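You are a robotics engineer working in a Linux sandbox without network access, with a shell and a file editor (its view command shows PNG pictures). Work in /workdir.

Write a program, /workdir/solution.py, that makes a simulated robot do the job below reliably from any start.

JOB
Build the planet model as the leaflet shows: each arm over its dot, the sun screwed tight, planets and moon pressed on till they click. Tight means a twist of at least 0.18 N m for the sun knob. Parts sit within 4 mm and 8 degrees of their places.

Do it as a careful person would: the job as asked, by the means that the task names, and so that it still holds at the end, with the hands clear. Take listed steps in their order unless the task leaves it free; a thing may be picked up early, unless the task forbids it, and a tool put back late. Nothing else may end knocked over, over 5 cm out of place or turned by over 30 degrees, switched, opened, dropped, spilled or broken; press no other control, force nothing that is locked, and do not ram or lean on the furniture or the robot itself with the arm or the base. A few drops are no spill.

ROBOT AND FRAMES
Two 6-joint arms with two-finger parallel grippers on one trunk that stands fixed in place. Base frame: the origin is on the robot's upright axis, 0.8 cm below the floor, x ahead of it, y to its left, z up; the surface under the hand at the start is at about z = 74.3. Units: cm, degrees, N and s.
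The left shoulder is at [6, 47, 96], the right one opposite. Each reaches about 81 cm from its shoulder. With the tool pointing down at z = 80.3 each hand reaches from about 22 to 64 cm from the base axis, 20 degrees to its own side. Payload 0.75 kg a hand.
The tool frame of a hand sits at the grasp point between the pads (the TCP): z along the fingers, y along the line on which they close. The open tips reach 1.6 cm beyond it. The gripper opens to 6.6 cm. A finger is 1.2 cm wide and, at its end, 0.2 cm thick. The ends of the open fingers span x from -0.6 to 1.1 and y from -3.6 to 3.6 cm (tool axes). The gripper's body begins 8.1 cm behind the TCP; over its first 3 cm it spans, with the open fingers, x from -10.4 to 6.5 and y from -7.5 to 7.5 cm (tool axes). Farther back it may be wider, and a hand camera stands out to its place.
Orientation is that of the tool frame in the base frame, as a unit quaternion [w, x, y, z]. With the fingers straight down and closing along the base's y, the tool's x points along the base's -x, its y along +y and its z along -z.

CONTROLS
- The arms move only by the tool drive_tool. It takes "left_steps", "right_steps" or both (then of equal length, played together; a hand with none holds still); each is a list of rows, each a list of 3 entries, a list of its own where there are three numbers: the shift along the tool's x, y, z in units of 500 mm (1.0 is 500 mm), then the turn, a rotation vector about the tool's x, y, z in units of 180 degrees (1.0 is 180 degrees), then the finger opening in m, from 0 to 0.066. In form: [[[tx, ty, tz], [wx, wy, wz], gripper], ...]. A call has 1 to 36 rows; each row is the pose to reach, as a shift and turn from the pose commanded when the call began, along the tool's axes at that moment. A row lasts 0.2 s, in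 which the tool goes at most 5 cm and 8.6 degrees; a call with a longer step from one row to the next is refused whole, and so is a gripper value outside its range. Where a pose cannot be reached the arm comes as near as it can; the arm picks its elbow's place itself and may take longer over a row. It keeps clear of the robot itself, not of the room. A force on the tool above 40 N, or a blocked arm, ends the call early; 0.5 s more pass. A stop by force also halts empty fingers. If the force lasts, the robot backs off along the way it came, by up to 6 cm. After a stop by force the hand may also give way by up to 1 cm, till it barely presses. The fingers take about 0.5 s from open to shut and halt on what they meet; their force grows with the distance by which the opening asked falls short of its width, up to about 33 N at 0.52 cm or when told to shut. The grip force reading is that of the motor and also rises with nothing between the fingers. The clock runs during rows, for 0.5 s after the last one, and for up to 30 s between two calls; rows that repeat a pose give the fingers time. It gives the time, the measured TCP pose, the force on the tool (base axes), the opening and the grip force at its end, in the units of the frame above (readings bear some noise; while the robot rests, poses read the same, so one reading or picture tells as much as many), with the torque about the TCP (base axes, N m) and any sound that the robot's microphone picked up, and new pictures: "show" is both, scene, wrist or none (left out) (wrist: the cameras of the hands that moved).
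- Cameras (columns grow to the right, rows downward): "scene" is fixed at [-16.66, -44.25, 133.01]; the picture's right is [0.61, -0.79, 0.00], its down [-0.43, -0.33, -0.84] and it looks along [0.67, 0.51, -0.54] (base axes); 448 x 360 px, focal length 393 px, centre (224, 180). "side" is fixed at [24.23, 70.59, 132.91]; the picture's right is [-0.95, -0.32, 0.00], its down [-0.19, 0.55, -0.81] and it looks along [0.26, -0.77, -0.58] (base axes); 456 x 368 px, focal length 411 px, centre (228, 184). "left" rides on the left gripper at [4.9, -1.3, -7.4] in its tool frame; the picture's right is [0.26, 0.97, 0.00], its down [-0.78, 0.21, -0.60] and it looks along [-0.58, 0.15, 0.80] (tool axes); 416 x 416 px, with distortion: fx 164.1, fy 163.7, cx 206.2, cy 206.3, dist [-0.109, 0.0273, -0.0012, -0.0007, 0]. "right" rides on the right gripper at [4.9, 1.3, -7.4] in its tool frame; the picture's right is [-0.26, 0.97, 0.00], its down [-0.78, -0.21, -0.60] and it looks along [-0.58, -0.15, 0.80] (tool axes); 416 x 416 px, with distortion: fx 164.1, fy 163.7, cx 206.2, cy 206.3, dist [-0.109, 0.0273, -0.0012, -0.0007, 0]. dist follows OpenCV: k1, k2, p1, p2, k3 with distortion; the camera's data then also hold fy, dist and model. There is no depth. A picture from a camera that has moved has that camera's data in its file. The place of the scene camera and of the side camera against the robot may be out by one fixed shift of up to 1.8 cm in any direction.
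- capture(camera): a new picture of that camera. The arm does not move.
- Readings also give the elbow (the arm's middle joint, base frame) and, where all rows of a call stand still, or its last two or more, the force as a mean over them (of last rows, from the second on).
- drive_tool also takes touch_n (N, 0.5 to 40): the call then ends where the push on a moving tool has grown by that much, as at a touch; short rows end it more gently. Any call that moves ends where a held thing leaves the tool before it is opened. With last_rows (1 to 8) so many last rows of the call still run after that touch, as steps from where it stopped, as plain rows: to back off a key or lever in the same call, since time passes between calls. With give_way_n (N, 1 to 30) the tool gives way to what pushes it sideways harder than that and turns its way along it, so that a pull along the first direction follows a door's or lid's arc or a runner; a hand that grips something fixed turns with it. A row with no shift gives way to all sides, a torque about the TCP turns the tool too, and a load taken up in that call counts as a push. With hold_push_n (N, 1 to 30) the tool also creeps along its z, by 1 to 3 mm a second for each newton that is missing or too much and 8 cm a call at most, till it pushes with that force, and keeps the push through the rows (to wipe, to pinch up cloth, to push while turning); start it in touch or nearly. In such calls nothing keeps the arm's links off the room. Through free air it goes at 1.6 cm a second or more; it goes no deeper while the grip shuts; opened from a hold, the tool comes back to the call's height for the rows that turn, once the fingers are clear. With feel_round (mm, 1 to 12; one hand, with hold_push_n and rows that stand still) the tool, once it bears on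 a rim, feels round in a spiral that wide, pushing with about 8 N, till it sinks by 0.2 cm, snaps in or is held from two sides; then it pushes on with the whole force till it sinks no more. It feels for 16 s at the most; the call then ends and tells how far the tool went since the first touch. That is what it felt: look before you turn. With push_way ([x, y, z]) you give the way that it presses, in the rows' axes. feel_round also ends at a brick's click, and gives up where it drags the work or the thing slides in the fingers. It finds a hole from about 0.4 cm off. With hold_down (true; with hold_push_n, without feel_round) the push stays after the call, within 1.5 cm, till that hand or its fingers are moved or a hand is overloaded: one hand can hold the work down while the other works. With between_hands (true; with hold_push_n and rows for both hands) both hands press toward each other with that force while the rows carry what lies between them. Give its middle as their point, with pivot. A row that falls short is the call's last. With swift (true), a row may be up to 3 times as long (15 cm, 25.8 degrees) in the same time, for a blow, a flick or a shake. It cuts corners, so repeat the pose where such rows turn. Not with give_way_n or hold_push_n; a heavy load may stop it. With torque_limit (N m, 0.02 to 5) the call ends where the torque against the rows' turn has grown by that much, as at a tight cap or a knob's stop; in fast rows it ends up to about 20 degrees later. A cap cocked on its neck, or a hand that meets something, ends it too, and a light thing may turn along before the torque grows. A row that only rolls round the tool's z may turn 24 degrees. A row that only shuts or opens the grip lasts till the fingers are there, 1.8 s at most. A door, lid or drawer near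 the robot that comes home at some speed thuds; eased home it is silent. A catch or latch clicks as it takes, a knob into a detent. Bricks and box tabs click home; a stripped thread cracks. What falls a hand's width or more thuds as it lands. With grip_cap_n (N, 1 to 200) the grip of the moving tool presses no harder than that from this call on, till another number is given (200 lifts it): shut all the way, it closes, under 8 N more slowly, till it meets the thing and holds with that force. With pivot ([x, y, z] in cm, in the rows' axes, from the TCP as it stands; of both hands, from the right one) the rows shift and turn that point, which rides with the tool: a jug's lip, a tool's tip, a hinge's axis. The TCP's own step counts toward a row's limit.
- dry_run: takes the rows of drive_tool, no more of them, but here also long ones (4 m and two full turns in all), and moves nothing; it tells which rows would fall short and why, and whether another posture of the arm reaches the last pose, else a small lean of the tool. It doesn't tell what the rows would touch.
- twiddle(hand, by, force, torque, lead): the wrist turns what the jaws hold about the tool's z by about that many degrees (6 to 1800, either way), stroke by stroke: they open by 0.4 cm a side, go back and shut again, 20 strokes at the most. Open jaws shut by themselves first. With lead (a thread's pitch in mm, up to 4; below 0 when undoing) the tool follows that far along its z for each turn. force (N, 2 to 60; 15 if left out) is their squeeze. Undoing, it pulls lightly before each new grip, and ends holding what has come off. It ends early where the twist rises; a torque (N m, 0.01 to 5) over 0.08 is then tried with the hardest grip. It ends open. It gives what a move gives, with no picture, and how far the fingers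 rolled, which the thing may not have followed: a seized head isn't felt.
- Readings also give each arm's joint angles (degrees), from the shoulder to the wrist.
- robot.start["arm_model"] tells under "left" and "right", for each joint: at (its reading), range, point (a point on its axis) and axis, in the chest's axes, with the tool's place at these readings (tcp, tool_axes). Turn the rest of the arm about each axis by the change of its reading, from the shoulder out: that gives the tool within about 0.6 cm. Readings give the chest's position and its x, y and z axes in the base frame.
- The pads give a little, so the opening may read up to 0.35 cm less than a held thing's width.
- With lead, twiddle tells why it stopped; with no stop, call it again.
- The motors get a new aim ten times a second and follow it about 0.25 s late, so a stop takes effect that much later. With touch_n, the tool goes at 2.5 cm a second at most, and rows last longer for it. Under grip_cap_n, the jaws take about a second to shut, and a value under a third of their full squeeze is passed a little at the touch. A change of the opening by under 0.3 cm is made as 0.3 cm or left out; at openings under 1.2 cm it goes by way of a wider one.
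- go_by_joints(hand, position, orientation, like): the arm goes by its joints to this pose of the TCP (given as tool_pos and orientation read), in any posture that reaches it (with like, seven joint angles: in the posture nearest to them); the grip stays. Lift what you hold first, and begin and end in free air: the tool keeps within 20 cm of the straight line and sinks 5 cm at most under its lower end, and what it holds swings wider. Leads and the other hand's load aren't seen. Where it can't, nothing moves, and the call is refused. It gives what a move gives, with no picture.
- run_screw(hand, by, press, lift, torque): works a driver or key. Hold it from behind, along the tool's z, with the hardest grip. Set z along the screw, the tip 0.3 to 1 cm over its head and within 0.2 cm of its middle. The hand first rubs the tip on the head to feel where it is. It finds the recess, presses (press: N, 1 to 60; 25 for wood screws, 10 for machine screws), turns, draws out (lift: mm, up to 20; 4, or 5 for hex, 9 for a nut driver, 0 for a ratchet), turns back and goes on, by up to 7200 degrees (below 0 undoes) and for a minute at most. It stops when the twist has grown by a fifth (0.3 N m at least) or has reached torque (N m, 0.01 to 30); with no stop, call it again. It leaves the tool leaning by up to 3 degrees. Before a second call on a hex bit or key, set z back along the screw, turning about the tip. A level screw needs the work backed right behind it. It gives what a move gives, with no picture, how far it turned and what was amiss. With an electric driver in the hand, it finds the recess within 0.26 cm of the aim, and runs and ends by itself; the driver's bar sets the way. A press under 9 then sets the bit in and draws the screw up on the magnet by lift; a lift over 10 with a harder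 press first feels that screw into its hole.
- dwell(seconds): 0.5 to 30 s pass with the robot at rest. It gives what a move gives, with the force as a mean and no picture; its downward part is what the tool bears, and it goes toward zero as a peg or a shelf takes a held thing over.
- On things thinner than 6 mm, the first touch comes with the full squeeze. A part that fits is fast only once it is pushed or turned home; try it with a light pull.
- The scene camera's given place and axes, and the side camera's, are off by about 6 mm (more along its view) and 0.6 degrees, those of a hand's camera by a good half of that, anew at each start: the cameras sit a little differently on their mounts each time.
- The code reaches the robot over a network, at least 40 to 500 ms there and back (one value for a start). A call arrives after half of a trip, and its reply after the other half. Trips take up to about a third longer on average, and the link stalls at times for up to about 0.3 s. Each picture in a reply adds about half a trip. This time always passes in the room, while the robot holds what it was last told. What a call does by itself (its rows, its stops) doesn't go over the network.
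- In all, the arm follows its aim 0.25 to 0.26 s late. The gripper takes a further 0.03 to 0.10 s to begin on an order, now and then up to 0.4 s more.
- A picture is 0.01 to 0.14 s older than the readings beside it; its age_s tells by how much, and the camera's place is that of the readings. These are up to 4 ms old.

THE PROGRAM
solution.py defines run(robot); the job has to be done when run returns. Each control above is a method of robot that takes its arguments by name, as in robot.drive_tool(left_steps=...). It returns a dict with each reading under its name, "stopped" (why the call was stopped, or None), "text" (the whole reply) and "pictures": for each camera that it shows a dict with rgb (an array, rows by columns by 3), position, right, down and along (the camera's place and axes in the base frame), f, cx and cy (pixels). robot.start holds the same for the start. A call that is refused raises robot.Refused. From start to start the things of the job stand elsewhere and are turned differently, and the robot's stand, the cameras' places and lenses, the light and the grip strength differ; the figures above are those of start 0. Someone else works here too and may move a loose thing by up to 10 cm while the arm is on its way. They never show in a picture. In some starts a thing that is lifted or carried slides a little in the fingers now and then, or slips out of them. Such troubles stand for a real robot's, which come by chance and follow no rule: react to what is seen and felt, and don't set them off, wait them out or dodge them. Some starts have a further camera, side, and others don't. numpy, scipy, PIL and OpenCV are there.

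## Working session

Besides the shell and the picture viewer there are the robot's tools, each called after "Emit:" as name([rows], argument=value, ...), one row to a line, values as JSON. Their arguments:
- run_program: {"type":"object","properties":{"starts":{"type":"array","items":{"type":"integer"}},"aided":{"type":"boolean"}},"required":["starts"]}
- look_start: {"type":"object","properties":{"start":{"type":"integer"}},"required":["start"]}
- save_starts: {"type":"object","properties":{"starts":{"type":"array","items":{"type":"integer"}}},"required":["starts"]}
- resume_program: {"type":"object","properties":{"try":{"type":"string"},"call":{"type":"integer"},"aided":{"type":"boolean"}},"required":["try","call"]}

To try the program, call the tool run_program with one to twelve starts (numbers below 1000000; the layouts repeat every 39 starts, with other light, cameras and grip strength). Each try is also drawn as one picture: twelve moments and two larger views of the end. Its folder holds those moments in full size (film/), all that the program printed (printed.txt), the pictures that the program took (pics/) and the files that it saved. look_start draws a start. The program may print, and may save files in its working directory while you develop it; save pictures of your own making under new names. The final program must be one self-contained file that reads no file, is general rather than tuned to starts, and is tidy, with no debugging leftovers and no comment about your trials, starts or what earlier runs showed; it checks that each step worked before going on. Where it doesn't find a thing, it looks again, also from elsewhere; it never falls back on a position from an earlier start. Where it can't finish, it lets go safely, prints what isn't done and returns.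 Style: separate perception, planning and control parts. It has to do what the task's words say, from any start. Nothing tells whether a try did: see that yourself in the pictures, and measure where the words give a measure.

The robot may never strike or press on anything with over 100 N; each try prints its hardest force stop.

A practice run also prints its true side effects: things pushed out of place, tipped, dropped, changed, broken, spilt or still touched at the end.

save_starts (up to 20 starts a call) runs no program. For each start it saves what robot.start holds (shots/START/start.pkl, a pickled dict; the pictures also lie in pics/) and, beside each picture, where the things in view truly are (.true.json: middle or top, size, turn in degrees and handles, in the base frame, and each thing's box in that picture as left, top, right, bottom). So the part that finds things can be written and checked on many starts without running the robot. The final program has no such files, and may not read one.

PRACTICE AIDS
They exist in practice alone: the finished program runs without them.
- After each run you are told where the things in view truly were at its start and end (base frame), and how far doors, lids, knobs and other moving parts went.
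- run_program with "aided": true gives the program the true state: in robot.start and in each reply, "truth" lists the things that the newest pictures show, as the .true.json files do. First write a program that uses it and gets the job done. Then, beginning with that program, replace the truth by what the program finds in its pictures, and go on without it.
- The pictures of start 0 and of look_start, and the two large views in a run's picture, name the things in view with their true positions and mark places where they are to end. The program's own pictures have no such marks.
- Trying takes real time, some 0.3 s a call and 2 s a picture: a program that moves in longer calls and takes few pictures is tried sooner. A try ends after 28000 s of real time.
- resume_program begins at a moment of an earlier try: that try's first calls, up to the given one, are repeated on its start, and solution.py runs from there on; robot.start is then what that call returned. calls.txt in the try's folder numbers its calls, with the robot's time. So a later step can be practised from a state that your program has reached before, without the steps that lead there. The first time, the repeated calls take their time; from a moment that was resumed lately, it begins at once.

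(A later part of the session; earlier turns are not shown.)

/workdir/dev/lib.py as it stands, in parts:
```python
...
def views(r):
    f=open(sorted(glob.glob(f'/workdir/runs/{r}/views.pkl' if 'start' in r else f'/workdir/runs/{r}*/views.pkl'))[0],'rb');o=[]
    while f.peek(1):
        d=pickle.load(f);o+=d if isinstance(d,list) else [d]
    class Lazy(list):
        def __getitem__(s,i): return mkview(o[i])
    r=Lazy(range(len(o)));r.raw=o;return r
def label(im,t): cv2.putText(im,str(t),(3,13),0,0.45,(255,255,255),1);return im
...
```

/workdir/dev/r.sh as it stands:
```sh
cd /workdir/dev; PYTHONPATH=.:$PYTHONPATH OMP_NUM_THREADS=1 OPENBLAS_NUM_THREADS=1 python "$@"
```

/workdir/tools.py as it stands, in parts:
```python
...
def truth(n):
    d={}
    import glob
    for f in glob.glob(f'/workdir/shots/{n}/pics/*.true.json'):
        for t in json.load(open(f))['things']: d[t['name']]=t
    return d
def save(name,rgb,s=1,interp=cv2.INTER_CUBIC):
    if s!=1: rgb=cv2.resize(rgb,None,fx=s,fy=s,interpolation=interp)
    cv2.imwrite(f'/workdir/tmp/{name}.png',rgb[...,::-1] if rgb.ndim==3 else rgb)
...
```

View /workdir/tmp/a.png

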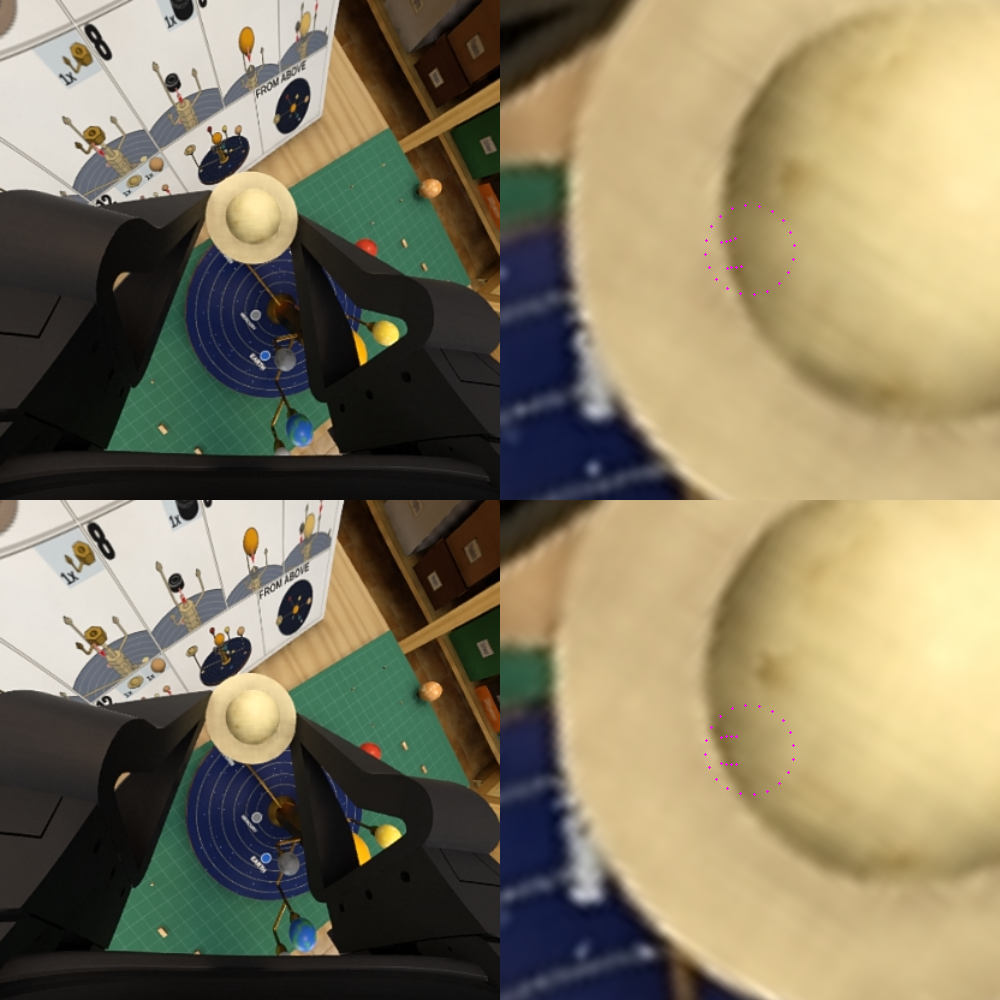

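```bash
cd /workdir && cat src/f_plan.py
```

```text
# ======================================================================================
# Planning
# ======================================================================================

OPEN, PAD_MIDDLE = 6.6, 0.37
TIP_GAP = 0.25  # Fingertips that press on a ball stay this far apart, lest they nip it.
# The slants at which a toppled part may be left on its way up, each with the next step from there.
BALL_SLANTS = [(72 * Y, 72 * Y), (115 * Y, 43 * Y)]
HUB_SLANTS = [(30 * X, 30 * X), (-30 * X, -30 * X), (-45 * Y, -45 * Y), (-60 * Y, -60 * Y),
              (90 * X, 60 * X), (-90 * X, -60 * X), (-90 * Y, -45 * Y)]
EXITS = (5, 10, 16, 2)  # The heights by which a hand tries to rise clear, in this order.
DECK = np.concatenate([beads([x, -56, z], [x, 56, z], 3.5) for x, z in ((15.5, 83), (15.5, 79), (10.5, 83))]
                      + [[[6, y, 94, 10] for y in (-47, 47)]])
SWEEP = np.array([1.1, 1.1, 0.8, 0.35, 0.35, 0.22])  # How far a degree of each joint may move the gripper.
GRIPPER_BODY = np.array([[[-2.7, -7.5, -9.8], [2.7, 7.5, -8.1]],
                         [[-3.5, -4.5, -21.0], [3.5, 4.5, -9.8]],
                         [[-11.2, -2.3, -14.0], [-6.0, 2.3, -9.5]],
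                         [[-7.0, -2.3, -16.0], [-3.5, 2.3, -10.5]]])
GRIPPER_SPHERES = np.array([[0, 3.5, 0, 2], [0, -3.5, 0, 2], [0, 4.6, -4, 3], [0, -4.6, -4, 3],
                            [0, 4.5, -9, 4.2], [0, -4.5, -9, 4.2], [5.4, 0, -8.3, 3], [-8.4, 0, -12, 4.4],
                            [0, 0, -13, 6], [0, 0, -19, 6]])


def aim(heading, lean):
    """The tool's rotation with the fingers leaning toward a bearing, the camera on top."""
    return turn(Z * heading) @ turn(Y * (180 - lean)) @ turn(Z * 180)


def by_cup(hold):
    """Whether a part that has this pose in the tool's frame is an arm held by its cup."""
    return length(hold[:3, 3]) > 3


def squared(part, hold):
    """The part's pose in the tool's frame once the pads have shut on it."""
    rotation = hold[:3, :3]
    if by_cup(hold):
        return hold
    if not part.round:
        across = bearing(rotation[1])
        if part.kind == "arm" and abs(wrap(across, 60)) < 15:
            across -= wrap(across, 60)
        rotation = swing(rotation @ spoke(across), Y) @ rotation
    return pose(hold[:3, 3] * [1, 0, 1], rotation)


def next_probe(touches, sight):
    """The offset at which a hole is likeliest to be found, after these touches have missed it.
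    Its place is least certain along the camera's line of sight."""
    spots = np.array(list(product(np.linspace(-0.3, 0.3, 21), repeat=2)))
    odds = (1 + (length(spots - 0.6 * np.outer(spots @ sight[:2], sight[:2])) / 0.16) ** 2) ** -2.5
    for touch in touches:
        odds *= 1 - 0.93 * np.exp(-(length(spots - touch) / 0.1) ** 2)
    return spots[(np.exp(-(cdist(spots, spots) / 0.08) ** 2) @ odds).argmax()]


def box_gaps(points, boxes):
    """The distances of points from boxes (least and greatest corner)."""
    return length(np.maximum(np.maximum(boxes[:, 0] - points[:, None], points[:, None] - boxes[:, 1]), 0))


@lru_cache
def gripper_shape(width):
    """Boxes that hold the gripper, and its outermost corners with the room that each needs."""
    levels = [-8.1, -5.2, -4, -3, -2, -1.2, -0.5, 0.1, 0.6, 1.0, 1.3, 1.6]
    sections = np.array([[finger_corners(z, width, side) for z in levels] for side in (-1, 1)])
    slabs = np.concatenate([sections[:, 1:], sections[:, :-1]], 2).reshape(-1, 8, 3)
    corners = [[*corner, 0.6] for box in GRIPPER_BODY for corner in product(*box.T)]
    corners += [[*corner, 0] for corner in sections.reshape(-1, 3)]
    return np.r_[GRIPPER_BODY, np.stack([slabs.min(1), slabs.max(1)], 1)], np.array(corners)


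class Scene:
    """What is known of the table."""

    def __init__(self):
        self.parts, self.dial, self.leaflet = make_parts(), make_dial(), make_leaflet()
        self.mat = np.array([[-100, -100, -MAT_THICKNESS], [100, 100, 0]])
        self.clutter = np.zeros((0, 4))

    def obstacles(self, without=None):
        things = [thing for thing in self.parts + [self.dial, self.leaflet]
                  if thing.pose is not None and thing is not without]
        pegs = [[*place, 0.25, 0.3] for place in self.mat.mean(0)[:2] + MAT_PEGS]
        return np.concatenate([thing.spheres() for thing in things] + [self.clutter, pegs])

    def headroom(self, points):
        """How far points are from the table, the mat and the dial's plate."""
        beyond = np.c_[length(points[:, :2] - self.dial.pose[:2, 3]) - DIAL_RADIUS, points[:, 2] - DIAL_TOP]
        return np.min([points[:, 2] + MAT_THICKNESS, box_gaps(points, self.mat[None])[:, 0],
                       length(np.maximum(beyond, 0))], 0)

    def move_dial(self, frame):
        """Take note of the dial's new pose; what is fitted goes with it."""
        for part in self.parts:
            if part.fitted:
                part.pose = frame @ inverse(self.dial.pose) @ part.pose
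        self.dial.pose = frame

    def arm_of(self, ball):
        return self.parts[list(ARMS).index("earth" if ball.name == "moon" else ball.name)]

    def pin_offset(self, ball):
        """Where a ball's pin is on its arm."""
        arm = self.arm_of(ball)
        return np.array([ARMS[arm.name][1][ball.name == "moon"], 0, CUP_TOP - hub_height(arm.name)])

    def seat(self, part, like=np.eye(4)):
        """The part's pose in the finished model; one that is round about its z is turned like a given pose."""
        if part.kind == "arm":
            return spun(shifted(self.dial.pose, Z * hub_height(part.name)), ARMS[part.name][0])
        if part.kind == "ball":
            bottom = apply(self.arm_of(part).pose, self.pin_offset(part))
        else:
            bottom = apply(self.dial.pose, Z * (POST_SHOULDER + COLLAR_HEIGHT * part.round))
        return pose(bottom + Z * part.foot, like[:3, :3])


Move = namedtuple("Move", "cost hand grasp source target")
# Where room is short, plans are sought more finely, then with a leeway taken off the boxes
# round the gripper, and at last with the part in the very tips of barely opened fingers.
Effort = namedtuple("Effort", "thorough leeway depth jaw_room")
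EFFORTS = [Effort(False, 0, 0, 1.2), Effort(True, 0, 0, 1.2), Effort(True, 0.2, 0.9, 1.2),
           Effort(True, 0.2, 1.25, 0.5), Effort(True, 0.5, 1.25, 0.5)]


class Planner:
    """Chooses hands, grasps and ways. A grasp is the tool's pose in the part's frame."""

    def __init__(self, scene, hands):
        self.scene, self.hands = scene, hands
        self.random, self.effort = np.random.default_rng(0), EFFORTS[0]

    def surroundings(self, hand, without=None, parked=False):
        """Spheres over all that a hand must avoid: the things, the robot's deck, and the
        other arm where it is, or else parked."""
        base = hand.calibration.base()
        other, = (other for other in self.hands if other is not hand)
        joints = other.home if parked else other.joints
        pivots = apply(base, other.linkage.chain(joints)[0])
        return np.r_[placed(base, DECK), beads(pivots[2], pivots[3], 6.0),
                     placed(other.calibration.tool(joints), GRIPPER_SPHERES), self.scene.obstacles(without)]

    def clearance(self, hand, tool, width, spheres):
        """The gripper's least distance from the spheres; nearness to the table counts less."""
        boxes, corners = gripper_shape(round(width, 1))
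        camera = apply(hand.mount, -Z)
        corners = placed(tool, np.r_[corners, [[*camera, 2.5]]])
        room = 6 * (self.scene.headroom(corners[:, :3]) - corners[:, 3]).min()
        if room < 0:
            return room
        local = apply(inverse(tool), spheres[:, :3])
        near = box_gaps(local, np.array([[boxes[:, 0].min(0), boxes[:, 1].max(0)]]))[:, 0] < spheres[:, 3] + 3
        gaps = np.minimum(box_gaps(local[near], boxes).min(1), length(local[near] - camera) - 1.5) - spheres[near, 3]
        return gaps.min(initial=min(room, 3))

    @staticmethod
    def load_clearance(load, spheres, axes=3):
        """The least gap between two sets of spheres; with two axes, as seen from above."""
        near = spheres[length(spheres[:, :3] - load[0, :3]) < spheres[:, 3] + 20]
        return (cdist(load[:, :axes], near[:, :axes]) - load[:, 3:] - near[:, 3]).min(initial=3)

    @staticmethod
    def strain(hand, joints):
        """The cost of a posture; infinite near a joint's limit, a straight elbow or wrist."""
        if joints is None:
            return np.inf
        low, high = hand.linkage.limits.T
        margins = np.minimum(joints - np.maximum(low, [-110, -90, 20, -125, 6, -180]),
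                             np.minimum(high, [110, 90, 160, 125, 180, 180]) - joints)
        return np.inf if margins.min() < 2 else np.square([3, 3, 3, 3, 5, 3] / margins).sum() + (34 / joints[2]) ** 5

    def descent_cost(self, hand, tool, widths, spheres, rise):
        """The cost of going straight down to a pose and up again, with the fingers at these widths."""
        cost, room = 0.0, 3.0
        for height in (0, rise):
            cost += self.strain(hand, hand.calibration.joints(shifted(tool, Z * height)))
            if cost == np.inf:
                return cost
        for height, width in product([0, 0.6, *np.arange(1.5, rise + 1, 1.5)], widths):
            room = min(room, self.clearance(hand, shifted(tool, Z * height), width, spheres))
            if room < 0.15:
                return np.inf
        return cost + 0.6 / room

    def station_cost(self, hand, part, frame, grasp, spheres, rise):
        """The cost of taking a part from frame, or of leaving it there."""
        widths, blindness, margin = [part.opening], 0, 0
        if part.kind == "ball":
            widths, margin = widths + [part.span], [0, 0, 0.25, 0]
            blindness = 20 * max(-grasp[2, 0], 0) * (frame[2, 3] > CUP_TOP)  # A low camera misjudges the pin.
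        elif part.kind == "arm":
            spheres = np.r_[spheres, part.spheres(frame)[length(part.body[:, :3]) > HUB_FLAT]]
        spheres = spheres + ([0, 0, 0, -self.effort.leeway] if self.effort.leeway else margin)
        return self.descent_cost(hand, frame @ grasp, widths, spheres, rise) + blindness

    @staticmethod
    def rise(part, frame):
        """How far a part has to go straight up to be free of the model or of its neighbours."""
        return max(POST_TOP + part.foot + 2 - frame[2, 3], 4) if frame[2, 3] - part.foot > DIAL_TOP + 0.6 else 6

    @staticmethod
    def grasp_with(part, frame, rotation):
        """The grasp of a part at frame by a tool so turned, high enough to clear the ground."""
        pad = np.array([PAD_MIDDLE, 0, part.depth])
        tip_drop = ((pad - finger_corners(1.6, 0, 1)[::2]) @ rotation[2]).max()
        lift = max(tip_drop + 0.2 - part.rest_height(frame), 0)
        return inverse(frame) @ pose(frame[:3, 3] + Z * lift - rotation @ pad, rotation)

    def rim_grasps(self, part, frame):
        """The grasps from all round a toppled hub or collar; they stop short of a rod."""
        for heading, lean in product(range(0, 360, 30), range(-180, 180, 4 if self.effort.thorough else 8)):
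            rotation, short = frame[:3, :3] @ aim(heading, lean), part.kind == "arm" and heading % 180 == 90
            if rotation[2, 2] < -0.5:
                for back in (1.15,) if short else (0, 0.5):
                    yield back + 1.5 * (heading % 60 == 0), pose(rotation=aim(heading, lean)) @ pose(
                        [-PAD_MIDDLE, 0, -part.depth - back])

    @staticmethod
    def cup_grasps(part, frame):
        """The grasps of an arm by the cup under its pin; they serve to fetch it out of a corner."""
        cup = pose([ARMS[part.name][1][0], 0, CUP_TOP - 0.3 - hub_height(part.name)])
        for heading, lean in product(range(0, 360, 30), range(-66, 67, 11)):
            if frame[2, :3] @ aim(heading, lean)[:, 2] < -0.5:
                yield lean < 0, cup @ pose(rotation=aim(heading, lean)) @ pose([-PAD_MIDDLE, 0, -part.depth])

    def grasps(self, part, frame):
        """The grasps of a part, with their costs. Best is a lean that has the camera above
        the part, and a hub taken by its flats."""
        leans = range(-54, 55, 3) if self.effort.thorough else (-45, -35, -25, -12, 0, 12, 22, 30, 35, 40)
        if tilt(frame) > TOPPLED and not part.round:
            yield from self.rim_grasps(part, frame)
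            return
        if part.round and tilt(frame) > LEVEL:
            headings = bearing(frame[:3, 2]) + np.arange(0, 360, 15 if self.effort.thorough else 30)
        else:
            frame, headings = pose(), (-150, -60, -30, 0, 30, 60, 150, 180) if part.kind == "arm" else (0,)
        for heading, lean in product(headings, leans):
            cost = 3 * np.tanh(((lean - 32) / 25) ** 2) + 1.5 * (part.kind == "arm" and heading % 60 == 0)
            yield cost, self.grasp_with(part, frame, aim(heading, lean))

    def variants(self, part, frame, grasp):
        """The poses that are the same as this one for a part that is round about its z,
        and that have the jaws about level and the fingers pointing down."""
        if part.kind == "arm":
            return [frame]
        frames = [spun(frame, angle) for angle in range(0, 360, 5 if self.effort.thorough else 15)]
        return [frame for frame in frames if abs(frame[2] @ grasp[:, 1]) < 0.2 and frame[2] @ grasp[:, 2] < -0.5]

    def stations(self, hand, part, frames, grasp, spheres):
        costs = [self.station_cost(hand, part, frame, grasp, spheres, self.rise(part, frame)) for frame in frames]
        return [(cost, frame, hand.calibration.joints(frame @ grasp))
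                for cost, frame in zip(costs, frames) if cost < np.inf]

    def holds(self, part, frame, grasps=None):
        """For each hand and grasp that can get at the part there: cost, hand, grasp, stations."""
        result = []
        for hand in self.hands:
            spheres = self.surroundings(hand, part, parked=True)
            for cost, grasp in (grasps or self.grasps)(part, frame):
                frames = [frame] if part.round and tilt(frame) > LEVEL else self.variants(part, frame, grasp)
                stations = self.stations(hand, part, frames, grasp, spheres)
                result += [(cost, hand, grasp, stations)] * bool(stations)
        return result

    @staticmethod
    def present_hold(hand):
        return 0, hand, inverse(hand.hold), [(0, hand.load.pose, hand.joints)]

    def link(self, part, holds, frame):
        """The cheapest move from one of the holds to frame, or None."""
        moves, spheres = [], {hand: self.surroundings(hand, part, parked=True) for hand in self.hands}
        for cost, hand, grasp, stations in holds:
            ends = self.stations(hand, part, self.variants(part, frame, grasp), grasp, spheres[hand])
            moves += [Move(cost + a + b + np.square((p - q) / 250).sum(), hand, grasp, source, target)
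                      for (a, source, p), (b, target, q) in product(stations, ends)]
        return min(moves, key=lambda move: move.cost, default=None)

    def free_places(self, part, slant, count):
        """Poses at which a part, tilted by the rotation slant, can be set down on the mat or the dial."""
        spheres, (low, high), centre = self.scene.obstacles(part), self.scene.mat, self.scene.dial.pose[:3, 3]
        for place in self.random.normal(centre - 5 * X, [11, 16, 0], (count, 3)):
            on_dial = length(place - centre) < DIAL_RADIUS
            level = pose(place, turn(Z * self.random.uniform(0, 360)))
            frame = level @ pose(rotation=turn(slant))
            frame = shifted(frame, Z * (part.rest_height(frame) + on_dial * DIAL_TOP))
            load = np.r_[part.spheres(frame), part.spheres(level)]
            if on_dial:
                borne = length(load[:, :2] - centre[:2]).max() < DIAL_RADIUS - 1.5 and not slant.any()
            else:
                margin = 5 if part.round and tilt(part.pose) > LEVEL else 2
                borne = ((load[:, :2] > low[:2] + margin) & (load[:, :2] < high[:2] - margin)).all()
            if borne and self.load_clearance(load, spheres[spheres[:, 2] > 2 * on_dial - 1], 2) > 1:
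                yield frame

    def tip_up(self, part, slant, place):
        """The move that takes so much slant off a toppled part where it lies, or None."""
        frame = place @ pose(rotation=turn(-slant))
        frame = shifted(frame, Z * (part.rest_height(frame) - part.rest_height(place)))
        return self.link(part, self.holds(part, place), frame)

    def rolling_risk(self, place):
        """The cost of leaving a ball where it could roll off the dial or the mat."""
        margin = np.abs(self.scene.mat[:, :2] - place[:2, 3]).min()
        return 40 / (4 if length(place[:2, 3] - self.scene.dial.pose[:2, 3]) < DIAL_RADIUS else margin) ** 2

    def relays(self, part, holds, slant, onward):
        """A few moves to free places, each with its cost and that of the move onward from there."""
        options = []
        for count, place in enumerate(self.free_places(part, slant, 2500)):
            first = self.link(part, holds, place)
            second = first and onward(place)
            if second:
                options.append((first.cost + second.cost + part.round * self.rolling_risk(place), first))
            if count * len(options) > (30 if slant.any() else 250) or count > (60 if slant.any() else 400):
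                break
        return options

    def ways(self, part):
        """The moves with which a part may go on, each with its cost and whether it ends at the seat.

        A part that is tilted is first stood up, a toppled one by as many turns as it takes.
        One that is still held after a setback may have shifted, and is better gripped anew.
        """
        held = [self.present_hold(hand) for hand in self.hands if hand.load is part]
        seat, holds = self.scene.seat(part), held or self.holds(part, part.pose)
        tilted = tilt(part.pose) > LEVEL
        direct = None if tilted or any(by_cup(hold[2]) for hold in held) else self.link(part, holds, seat)
        options = [(direct.cost + (100 if held else -6), direct)] if direct else []
        if not holds and part.kind == "arm" and self.effort.leeway:
            holds = self.holds(part, part.pose, self.cup_grasps)
        endings = self.holds(part, seat) if holds and not (options and options[0][0] < 1) else []
        if endings:
            options += self.relays(part, holds, 0 * Z, partial(self.link, part, endings))
            if tilted or self.effort.thorough:
                options = options or self.relays(part, holds, 0 * Z, partial(self.link, part, holds))
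            for slant, step in (BALL_SLANTS if part.round else HUB_SLANTS) if tilted else ():
                options = options or self.relays(part, holds, slant, partial(self.tip_up, part, step))
        return [(cost, move, move is direct) for cost, move in options]

    def next_move(self, part):
        """The move that brings a part to its seat, or else on its way there, and which of the two it is."""
        for self.effort in EFFORTS:
            part.depth, part.opening = max(part.best_depth, self.effort.depth), part.span + self.effort.jaw_room
            options = self.ways(part)
            if options:
                return min(options, key=lambda option: option[0])[1:]
        raise Blocked(f"there is no way to bring the {part} to its seat")

    def way_down(self, hand):
        """A move that puts a hand's load down anywhere."""
        for slant, _ in [(0 * Z, None)] + (BALL_SLANTS if hand.load.round else HUB_SLANTS):
            for place in self.free_places(hand.load, slant, 1000):
                if move := self.link(hand.load, [self.present_hold(hand)], place):
                    return move
        raise Blocked(f"there is no place to put the {hand.load}")

    def sweep(self, knob):
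        """The hand, the grasp and the bearings of the best clockwise stroke round the knob."""
        strokes = []
        for hand, lean in product(self.hands, (-55, -45, -32, -15, 0, 30, 50)):
            spheres, grasp = self.surroundings(hand, knob, parked=True), self.grasp_with(knob, pose(), aim(0, lean))
            angles, worth, roll = [], 0, None
            for angle in range(360, -360, -7):
                frame = pose(knob.pose[:3, 3], turn(Z * angle))
                cost = self.station_cost(hand, knob, frame, grasp, spheres, 0)
                last, roll = roll, hand.calibration.joints(frame @ grasp)[5] if cost < 4 else None
                if last is None or roll is None or abs(roll - last) > 20:
                    angles, worth = [], 0
                if roll is not None:
                    angles, worth = angles + [angle], worth + 2 - cost
                    strokes.append((worth, hand, grasp, angles))
                if worth < 0:
                    angles, worth = [], 0
        if not strokes:
            raise Blocked(f"no hand can turn the {knob}")
        return max(strokes, key=lambda stroke: stroke[0])[1:]

    def touch(self, ball):
        """The best hand and pose to press on the top of a ball with the fingertips."""
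        offers, top = [], ball.pose[:3, 3] + ball.radius * Z
        for hand in self.hands:
            spheres = self.surroundings(hand, ball, parked=True)
            for heading, lean in product(range(0, 360, 15), (-56, -48, -40, -25, 0, 25, 40, 48, 56)):
                rotation, tip = aim(heading, lean), [PAD_MIDDLE - 0.57 * np.sign(lean), 0, FINGER[-1, 0]]
                tool = pose(top - rotation @ tip, rotation)
                cost = (self.descent_cost(hand, tool, [TIP_GAP], spheres, 4)
                        + self.descent_cost(hand, shifted(tool, 3 * Z), [ball.opening], spheres, 0)
                        + (lean / 25) ** 2 + self.random.uniform(0, 0.3))
                offers.append((cost + length(difference(tool, hand.tool)) / 200, hand, tool))
        cost, hand, tool = min(offers, key=lambda offer: offer[0])
        if cost == np.inf:
            raise Blocked(f"no hand can press on the {ball}")
        return hand, tool

    def viewpoint(self, hand, point, elevations, distances, shun=()):
        """The joints of a free posture from which the hand's camera sees a point, as near as
        may be, and not along the directions to shun; None if there is none."""
        spheres, offers = self.surroundings(hand), []
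        screens = spheres[length(spheres[:, :3] - point) > 2.5]
        for heading, elevation, distance, glance in product(range(0, 360, 20), elevations, distances, (-8, 12, 36, 56)):
            rotation = aim(heading, glance + elevation - 90)
            sight = rotation @ unit(turn(-Y * glance)[:, 2] + 0.1 * hand.sign * Y)
            tool = pose(point - distance * sight - rotation @ hand.mount[:3, 3], rotation)
            joints = hand.calibration.joints(tool)
            cost = self.strain(hand, joints) + distance / 4 + sum(5 * max(sight @ way, 0) ** 2 for way in shun)
            if cost < np.inf and self.scene.headroom(tool[None, :3, 3])[0] > 3:
                offers.append((cost + np.abs(joints - hand.joints).sum() / 200, tool, joints, sight))
        for _, tool, joints, sight in sorted(offers, key=lambda offer: offer[0]):
            if (self.clearance(hand, tool, OPEN, spheres) > 1.5
                    and self.load_clearance(np.array(beads(point - 2 * sight, point - 14 * sight, 0.5)), screens) > 0):
                return joints
        return None

    def peeks(self, hand, tool, point):
        """Two poses near tool from which the camera sees a point past the fingers and their load."""
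        spheres, offers = self.surroundings(hand, hand.load), []
        for shift in product(np.arange(-4, 4.1), np.arange(-4, 4.1), [0]):
            near = shifted(tool, shift)
            eye = apply(near, hand.mount[:3, 3])
            sight = np.array(beads(point + 2 * unit(eye - point), eye, 0.6))
            if (self.strain(hand, hand.calibration.joints(near)) < np.inf
                    and box_gaps(apply(inverse(near), sight[:, :3]), gripper_shape(round(hand.width, 1))[0]).min() > 0.6
                    and self.load_clearance(sight, np.r_[spheres, hand.load.spheres(near @ hand.hold)]) > 0
                    and self.clearance(hand, near, hand.width, spheres) > 0.8):
                offers.append((length(shift), unit(eye - point), near))
        pairs = [(min(length(p - q), 0.35) - 0.03 * (a + b), [first, second])
                 for (a, p, first), (b, q, second) in product(offers, offers)]
        return max(pairs, key=lambda pair: pair[0], default=(0, [tool]))[1]

    def room(self, hand, joints, width, spheres):
        """The least distance of the gripper and its load from all else."""
        tool = hand.calibration.tool(joints)
        gap = min(self.scene.headroom(tool[None, :3, 3])[0] - 2, self.clearance(hand, tool, width, spheres))
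        if hand.load is None:
            return gap
        load = hand.load.spheres(tool @ hand.hold)
        return min(gap, self.load_clearance(load, spheres), (self.scene.headroom(load[:, :3]) - load[:, 3]).min())

    def sprout(self, hand, paths, attempt):
        """One of the paths with a further step: at first straight up, later at random or homeward."""
        upward = attempt < len(EXITS)
        path = paths[0 if upward else self.random.integers(len(paths))]
        if upward or attempt % 2:
            shift = Z * EXITS[attempt] if upward else self.random.normal(3 * Z, 3)
            return path + [hand.calibration.joints(shifted(hand.calibration.tool(path[-1]), shift))]
        step = self.random.normal(hand.home, [15, 8, 8, 10, 15, 0]) - path[-1]
        return path + [path[-1] + step * [self.random.uniform(), 1, 1, 1, 1, 0] * self.random.uniform(0.2, 1)]

    def route(self, hand, goal, opening=None):
        """Two stretches of joint waypoints that take a hand, with what it holds, to goal through
        free air. Between them the fingers have room to change to a new opening."""
        room = partial(self.room, hand, spheres=self.surroundings(hand, hand.load))
        widths = np.linspace(hand.width, opening or hand.width, 3)

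        def free(start, end, width, least):
            return all(room(joints, width) >= least
                       for joints in np.linspace(start, end, int(np.abs(end - start) @ SWEEP / 1.5) + 2))

        def grow(paths, width):
            *path, start, end = self.sprout(hand, paths, attempt)
            if (self.strain(hand, end) < np.inf and abs(end[5] - start[5]) < 90
                    and free(start, end, width, min(margin, room(paths[0][0], width) - 0.1))):
                paths.append(path + [start, end])

        outward, inward, tried = [[hand.joints]], [[goal]], set()
        margin = np.clip(0.8 * min(room(hand.joints, widths[0]), room(goal, widths[2])), 0.1, 1.8)
        for attempt in range(200 * (room(goal, widths[2]) > -0.1)):
            pairs = sorted(set(product(range(len(outward)), range(len(inward)))) - tried,
                           key=lambda pair: np.abs(np.diff(outward[pair[0]] + inward[pair[1]][::-1], axis=0)).sum())
            for pair in pairs[:9]:
                first, last = outward[pair[0]], inward[pair[1]]
                if (all(room(first[-1], width) >= margin for width in widths)
                        and free(last[-1], first[-1], widths[2], margin)):
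                    return first[1:], last[::-1]
                tried.add(pair)
            grow(outward, widths[0])
            grow(inward, widths[2])
            margin *= 0.993
        raise Setback(f"no free way for the {hand.side} hand")
```

```bash
cd /workdir && cat src/h_watch.py && cat > /tmp/a.py <<'E'
from lib import *
V=views('056_start109')
ims=[]
for i in range(231,239):
    v=V[i];t=v.truth['saturn ball'];print(i,v.call,v.by,v.side,v.position,v.width,t['centre'],t['tilt'])
    ims.append(label(cv2.resize(v.rgb.astype(np.uint8),(330,330)),i))
save('a',np.vstack([np.hstack(ims[:4]),np.hstack(ims[4:])]))
E
sh dev/r.sh /tmp/a.py; grep -v "^  fit\|^  down\|^  hold" runs/056_start171/printed.txt | tail -32 | cut -c1-220
```

```text
# ======================================================================================
# Control: looking round
# ======================================================================================

class Surveyor:
    """Takes the hands' cameras about and keeps the scene up to date."""

    # Places of the left hand from the dial's middle, with heading and lean; the right mirrors them.
    TOUR = [((-10, 6, 20), 100, -10), ((-6, 12, 24), 180, 0), ((0, 18, 19), 70, -10), ((-10, 20, 18), 225, 0),
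            ((-8, 24, 20), 180, 0), ((-4, 26, 20), 135, 0), ((0, 30, 19), 90, 0), ((3, 30, 18), 270, 0),
            ((-19, 28, 22), 200, 0), ((-20, 10, 24), 130, 0), ((-18, 20, 22), 80, 0)]

    def __init__(self, robot):
        self.robot, self.scene = robot, Scene()
        self.hands = [Hand(robot, side, pose([-50, 0, -74.3])) for side in ("left", "right")]
        self.planner = Planner(self.scene, self.hands)

    def look(self, hand):
        """A new picture; where it shows enough printed lines, they calibrate the arm."""
        view, dial = hand.picture(), self.scene.dial
        view.pose, spread = hand.calibration.predict(hand.joints, hand.mount)
        fix = locate(view, spread, None if dial.pose is None else dial.pose[:2, 3])
        view.located = fix is not None
        view.mask_gripper(view.pose @ inverse(hand.mount), hand.width)
        if view.located:
            hand.calibration.correct(hand.joints, hand.mount, view.pose, fix.information)
            self.scene.clutter = weeded(self.scene.clutter, view)
            if fix.centre is not None:
                yaw = find_dial_yaw(fix.centre, [view], 0 if dial.pose is None else bearing(dial.pose[:3, 0]))
                self.scene.move_dial(pose(np.r_[fix.centre, 0], turn(Z * yaw)))
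        return view

    def tour(self, hand):
        """Pictures of the hand's half of the table, from above all that stands on it."""
        views = []
        for place, heading, lean in self.TOUR:
            middle = np.zeros(3) if self.scene.dial.pose is None else self.scene.dial.pose[:3, 3]
            tool = pose(middle + np.multiply(place, [1, hand.sign, 1]), aim(heading * hand.sign, lean))
            while (joints := hand.calibration.joints(tool)) is None or joints[2] < 30:
                tool = shifted(tool, [-1, hand.sign, 0])
            hand.follow([joints])
            views.append(self.look(hand))
        hand.follow([hand.home])
        return views

    def survey(self):
        """Calibrate both hands and find the dial, the leaflet, the mat and the parts."""
        scene, views = self.scene, []
        for hand in self.hands:
            hand.jump(hand.home)
        for hand in self.hands:
            seen = self.tour(hand)
            mean = View(dict(self.robot.start["pictures"][hand.side], rgb=np.mean([v.rgb for v in seen], 0)))
            mean.pose = hand.mount
            hand.remount(fit_mount(mean, hand.width))
            for view in seen:
                view.mask_gripper(view.pose @ inverse(hand.mount), hand.width)
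            views += [view for view in seen if view.located]
        if scene.dial.pose is None:
            raise Setback("the dial was not found")
        centre = scene.dial.pose[:2, 3]
        scene.move_dial(pose(np.r_[centre, 0], turn(Z * find_dial_yaw(centre, best_views(views, np.r_[centre, 0])))))
        mosaic = Mosaic(views, centre + [-30, -44], centre + [36, 44])
        scene.leaflet.pose, scene.mat = find_leaflet(scene.leaflet, mosaic), find_mat(mosaic)
        for part, frame in find_parts(scene, mosaic).items():
            part.pose = frame
        scene.clutter = find_clutter(scene, mosaic)
        for part in scene.parts:
            if part.pose is None:
                self.search(part)

    def views_of(self, point, elevations, nearest):
        """Pictures of a point from different sides, taken by the nearer hand."""
        hand = min(self.hands, key=lambda hand: length(apply(hand.calibration.base(), hand.linkage.shoulder) - point))
        views = []
        self.make_room(hand)
        for elevation in elevations:
            joints = self.planner.viewpoint(hand, point, (elevation, elevation - 12), nearest * 1.2 ** np.arange(5),
                                            [unit(point - view.position) for view in views])
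            if joints is not None:
                self.travel(hand, joints, OPEN)
                views.append(self.look(hand))
        return views

    def inspect(self, part):
        """Look closely at how a part stands or lies; it is lost if it is not there."""
        views = self.views_of(part.pose[:3, 3], [88, 55, 55, 55], 11.5)
        located = [view for view in views if view.located]
        trusted = located if len(located) > 1 else views
        frame = track(part, fit_any_way(part, part.pose, trusted), trusted, spread_of(0.3, 0.3, 0.01, 0.01))
        D('  inspect', part, frame is not None and (difference(frame, part.pose), frame[2, 3], tilt(frame)), [view.index for view in views], len(located), TR(part)) #D
        if frame is None:
            part.lose()
        else:
            part.pose = grounded(part, find_axis(part, frame, views) if part.round else frame)

    def search(self, part):
        """Look for a part where it last was, in its seat or on the table, then all over the table."""
        scene, seat, last = self.scene, self.scene.seat, part.last_place
        spots = [scene.dial.pose[:2, 3] + shift for shift in product((12, -12), (-30, 30, -11, 11))]
        if last is not None:
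            spots = sorted(spots + [last[:2]], key=lambda spot: length(spot - last[:2]))
            if last[2] > POST_FOOT and length(seat(part)[:2, 3] - last[:2]) < 4:
                views = self.views_of(seat(part)[:3, 3], [60] * 3, 14)
                part.pose = track(part, seat(part), views, spread_of(0.2, 0.3, 1, 3))
                part.fitted = part.pose is not None
                D('  on seat?', part.fitted and difference(part.pose, seat(part)), TR(part)) #D
        mirages = []
        while spots and part.pose is None:
            spot = spots.pop(0)
            views = [view for view in self.views_of(np.r_[spot, DIAL_TOP], [72] * 4, 16) if view.located]
            mosaic = Mosaic(views, spot - 17, spot + 17)
            while views and (found := find_parts(scene, mosaic, True, mirages)):
                for missing, frame in found.items():
                    missing.pose = frame
                    D('  found', missing, frame[:3, 3], last, 'tilt %.0f' % tilt(frame), TR(missing), [view.index for view in views]) #D
                    self.inspect(missing)
                    if missing.pose is None:
                        mirages.append([*frame[:3, 3], 1])

    def make_room(self, hand):
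        """Park the other hand."""
        for other in self.hands:
            if other is not hand and other.load is None and np.abs(other.joints - other.home)[:3].max() > 5:
                other.follow(sum(self.planner.route(other, np.r_[other.home[:5], other.joints[5]]), []))

    def travel(self, hand, joints, opening=None):
        """Take a hand to joints through free air, and its fingers to an opening on the way."""
        self.make_room(hand)
        first, last = self.planner.route(hand, joints, opening)
        if opening in (None, hand.opening):
            return hand.follow(first + last)
        if first:
            hand.follow(first)
        hand.set_opening(opening)
        hand.follow(last)

    def reach(self, hand, tool, opening=None):
        self.travel(hand, hand.posture(tool), opening)
231 1109 check_hold left [-1.7  20.49 11.58] 4.19 [45.3, 18.6, 75.9] 0
232 1114 set_down left [-1.75 20.52 16.86] 5.61 [45.1, 18.6, 75.2] 0
233 1118 views_of left [-3.44 18.72 13.24] 6.6 [45.1, 18.6, 75.2] 0
234 1120 views_of left [-4.12 28.03  9.41] 6.6 [45.1, 18.6, 75.2] 0
235 1122 views_of left [-11.55  15.59   9.37] 6.6 [45.1, 18.6, 75.2] 0
236 1125 views_of left [ 5.87 20.97 10.72] 6.6 [38.6, 12.2, 75.2] 147
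237 1130 pick left [-1.79 20.85 16.93] 5.61 [38.6, 12.2, 75.2] 147
238 1142 views_of left [-5.33 14.33 16.82] 6.6 [38.6, 12.2, 75.2] 147
  inspect venus arm (array([ 0.01, -0.03, -0.05, -0.2 , -0.02,  0.09]), np.float64(0.6125051445458246), np.float64(0.4517760284545948)) [60, 61, 62, 63] 4 ([58.6, 29.7, 76.8], 3.0, 0, [74.4, 79.2])
venus arm left lean 30 yb -60 cost 1.9 0 False 382.1
  at [ 0.02 -0.02 -0.1  -0.07  0.07  0.13] [-10.8   4.8   3.6]
  closed 2.52 [-0.01 -0.02 -0.11 -0.1   0.19  0.24]
  let up 0 [ 0.02 -0.01  0.  ]
  opened [-0.   -0.01  0.  ]
  put ([40.9, 11.8, 76.8], -152.0, 0, [74.4, 79.2])
venus arm left lean 40 yb 90 cost 3.6 0 True 418.3
  at [ 0.01 -0.03  0.03  0.08  0.04 -0.23] [ 6.9 -9.7 -6.2]
  closed 2.91 [-0.02 -0.04  0.05  0.01  0.07 -0.31]
  home [-0.04  0.06 -0.03  0.31 -0.15 -0.27] [-3.3  3.9  9.3]
  let up 0 [ 0.01 -0.07  0.02]
  opened [0.01 0.   0.  ]
  end ([52.5, 0.6, 84.6], 160.0, 0, [82.2, 87.0]) ([54.5, -0.1, 80.7], 101.0, 0, [74.4, 87.1]) [ 2.93 -1.26]
checkpoint mercuryarm call 290
  inspect mercury arm False [79, 80, 81, 82] 4 ([78.1, -26.6, 75.3], -95.0, 0, [73.6, 77.1])
  found mercury arm [ 24.1  -28.51  -0.08] [ 15.73 -25.46  -0.19] tilt 3 ([78.1, -26.6, 75.3], -95.0, 0, [73.6, 77.1]) [83, 84, 85, 86]
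  inspect mercury arm (array([-0.07,  0.  , -0.15, -2.05, -0.57, -2.25]), np.float64(-0.23295109962908972), np.float64(0.9654083227356173)) [87, 88, 89] 0 ([78.1, -26.6, 75.3], -95.0, 0, [73.6, 77.1])
Setback: there is no way to bring the mercury arm to its seat
checkpoint mercuryarm0 call 315
  inspect mercury arm (array([ 0.08,  0.12, -0.19,  0.43, -0.84,  0.61]), np.float64(-0.3167458471696874), np.float64(0.6698225796943348)) [90, 91, 92] 0 ([78.1, -26.6, 75.3], -95.0, 0, [73.6, 77.1])
Setback: there is no way to bring the mercury arm to its seat
checkpoint mercuryarm1 call 325
  inspect mercury arm (array([-0.01, -0.01, -0.16, -0.04,  0.22, -0.42]), np.float64(-0.2962594666213059), np.float64(0.6990317640758473)) [93, 94, 95] 0 ([78.1, -26.6, 75.3], -95.0, 0, [73.6, 77.1])
Setback: there is no way to bring the mercury arm to its seat
checkpoint mercuryarm2 call 338
  inspect mercury arm (array([-0.01, -0.  , -0.19,  0.22,  0.11,  0.51]), np.float64(-0.32587471010330615), np.float64(0.9462983465335522)) [96, 97, 98] 0 ([78.1, -26.6, 75.3], -95.0, 0, [73.6, 77.1])
Setback: there is no way to bring the mercury arm to its seat
checkpoint mercuryarm3 call 351
Not done: mercury arm, spacer collar, sun knob, venus ball, mercury ball, mars ball, moon ball, earth ball, saturn ball, jupiter ball
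real 1016 cpu 115 views 99
                                                                                                                                                                                                                            
```

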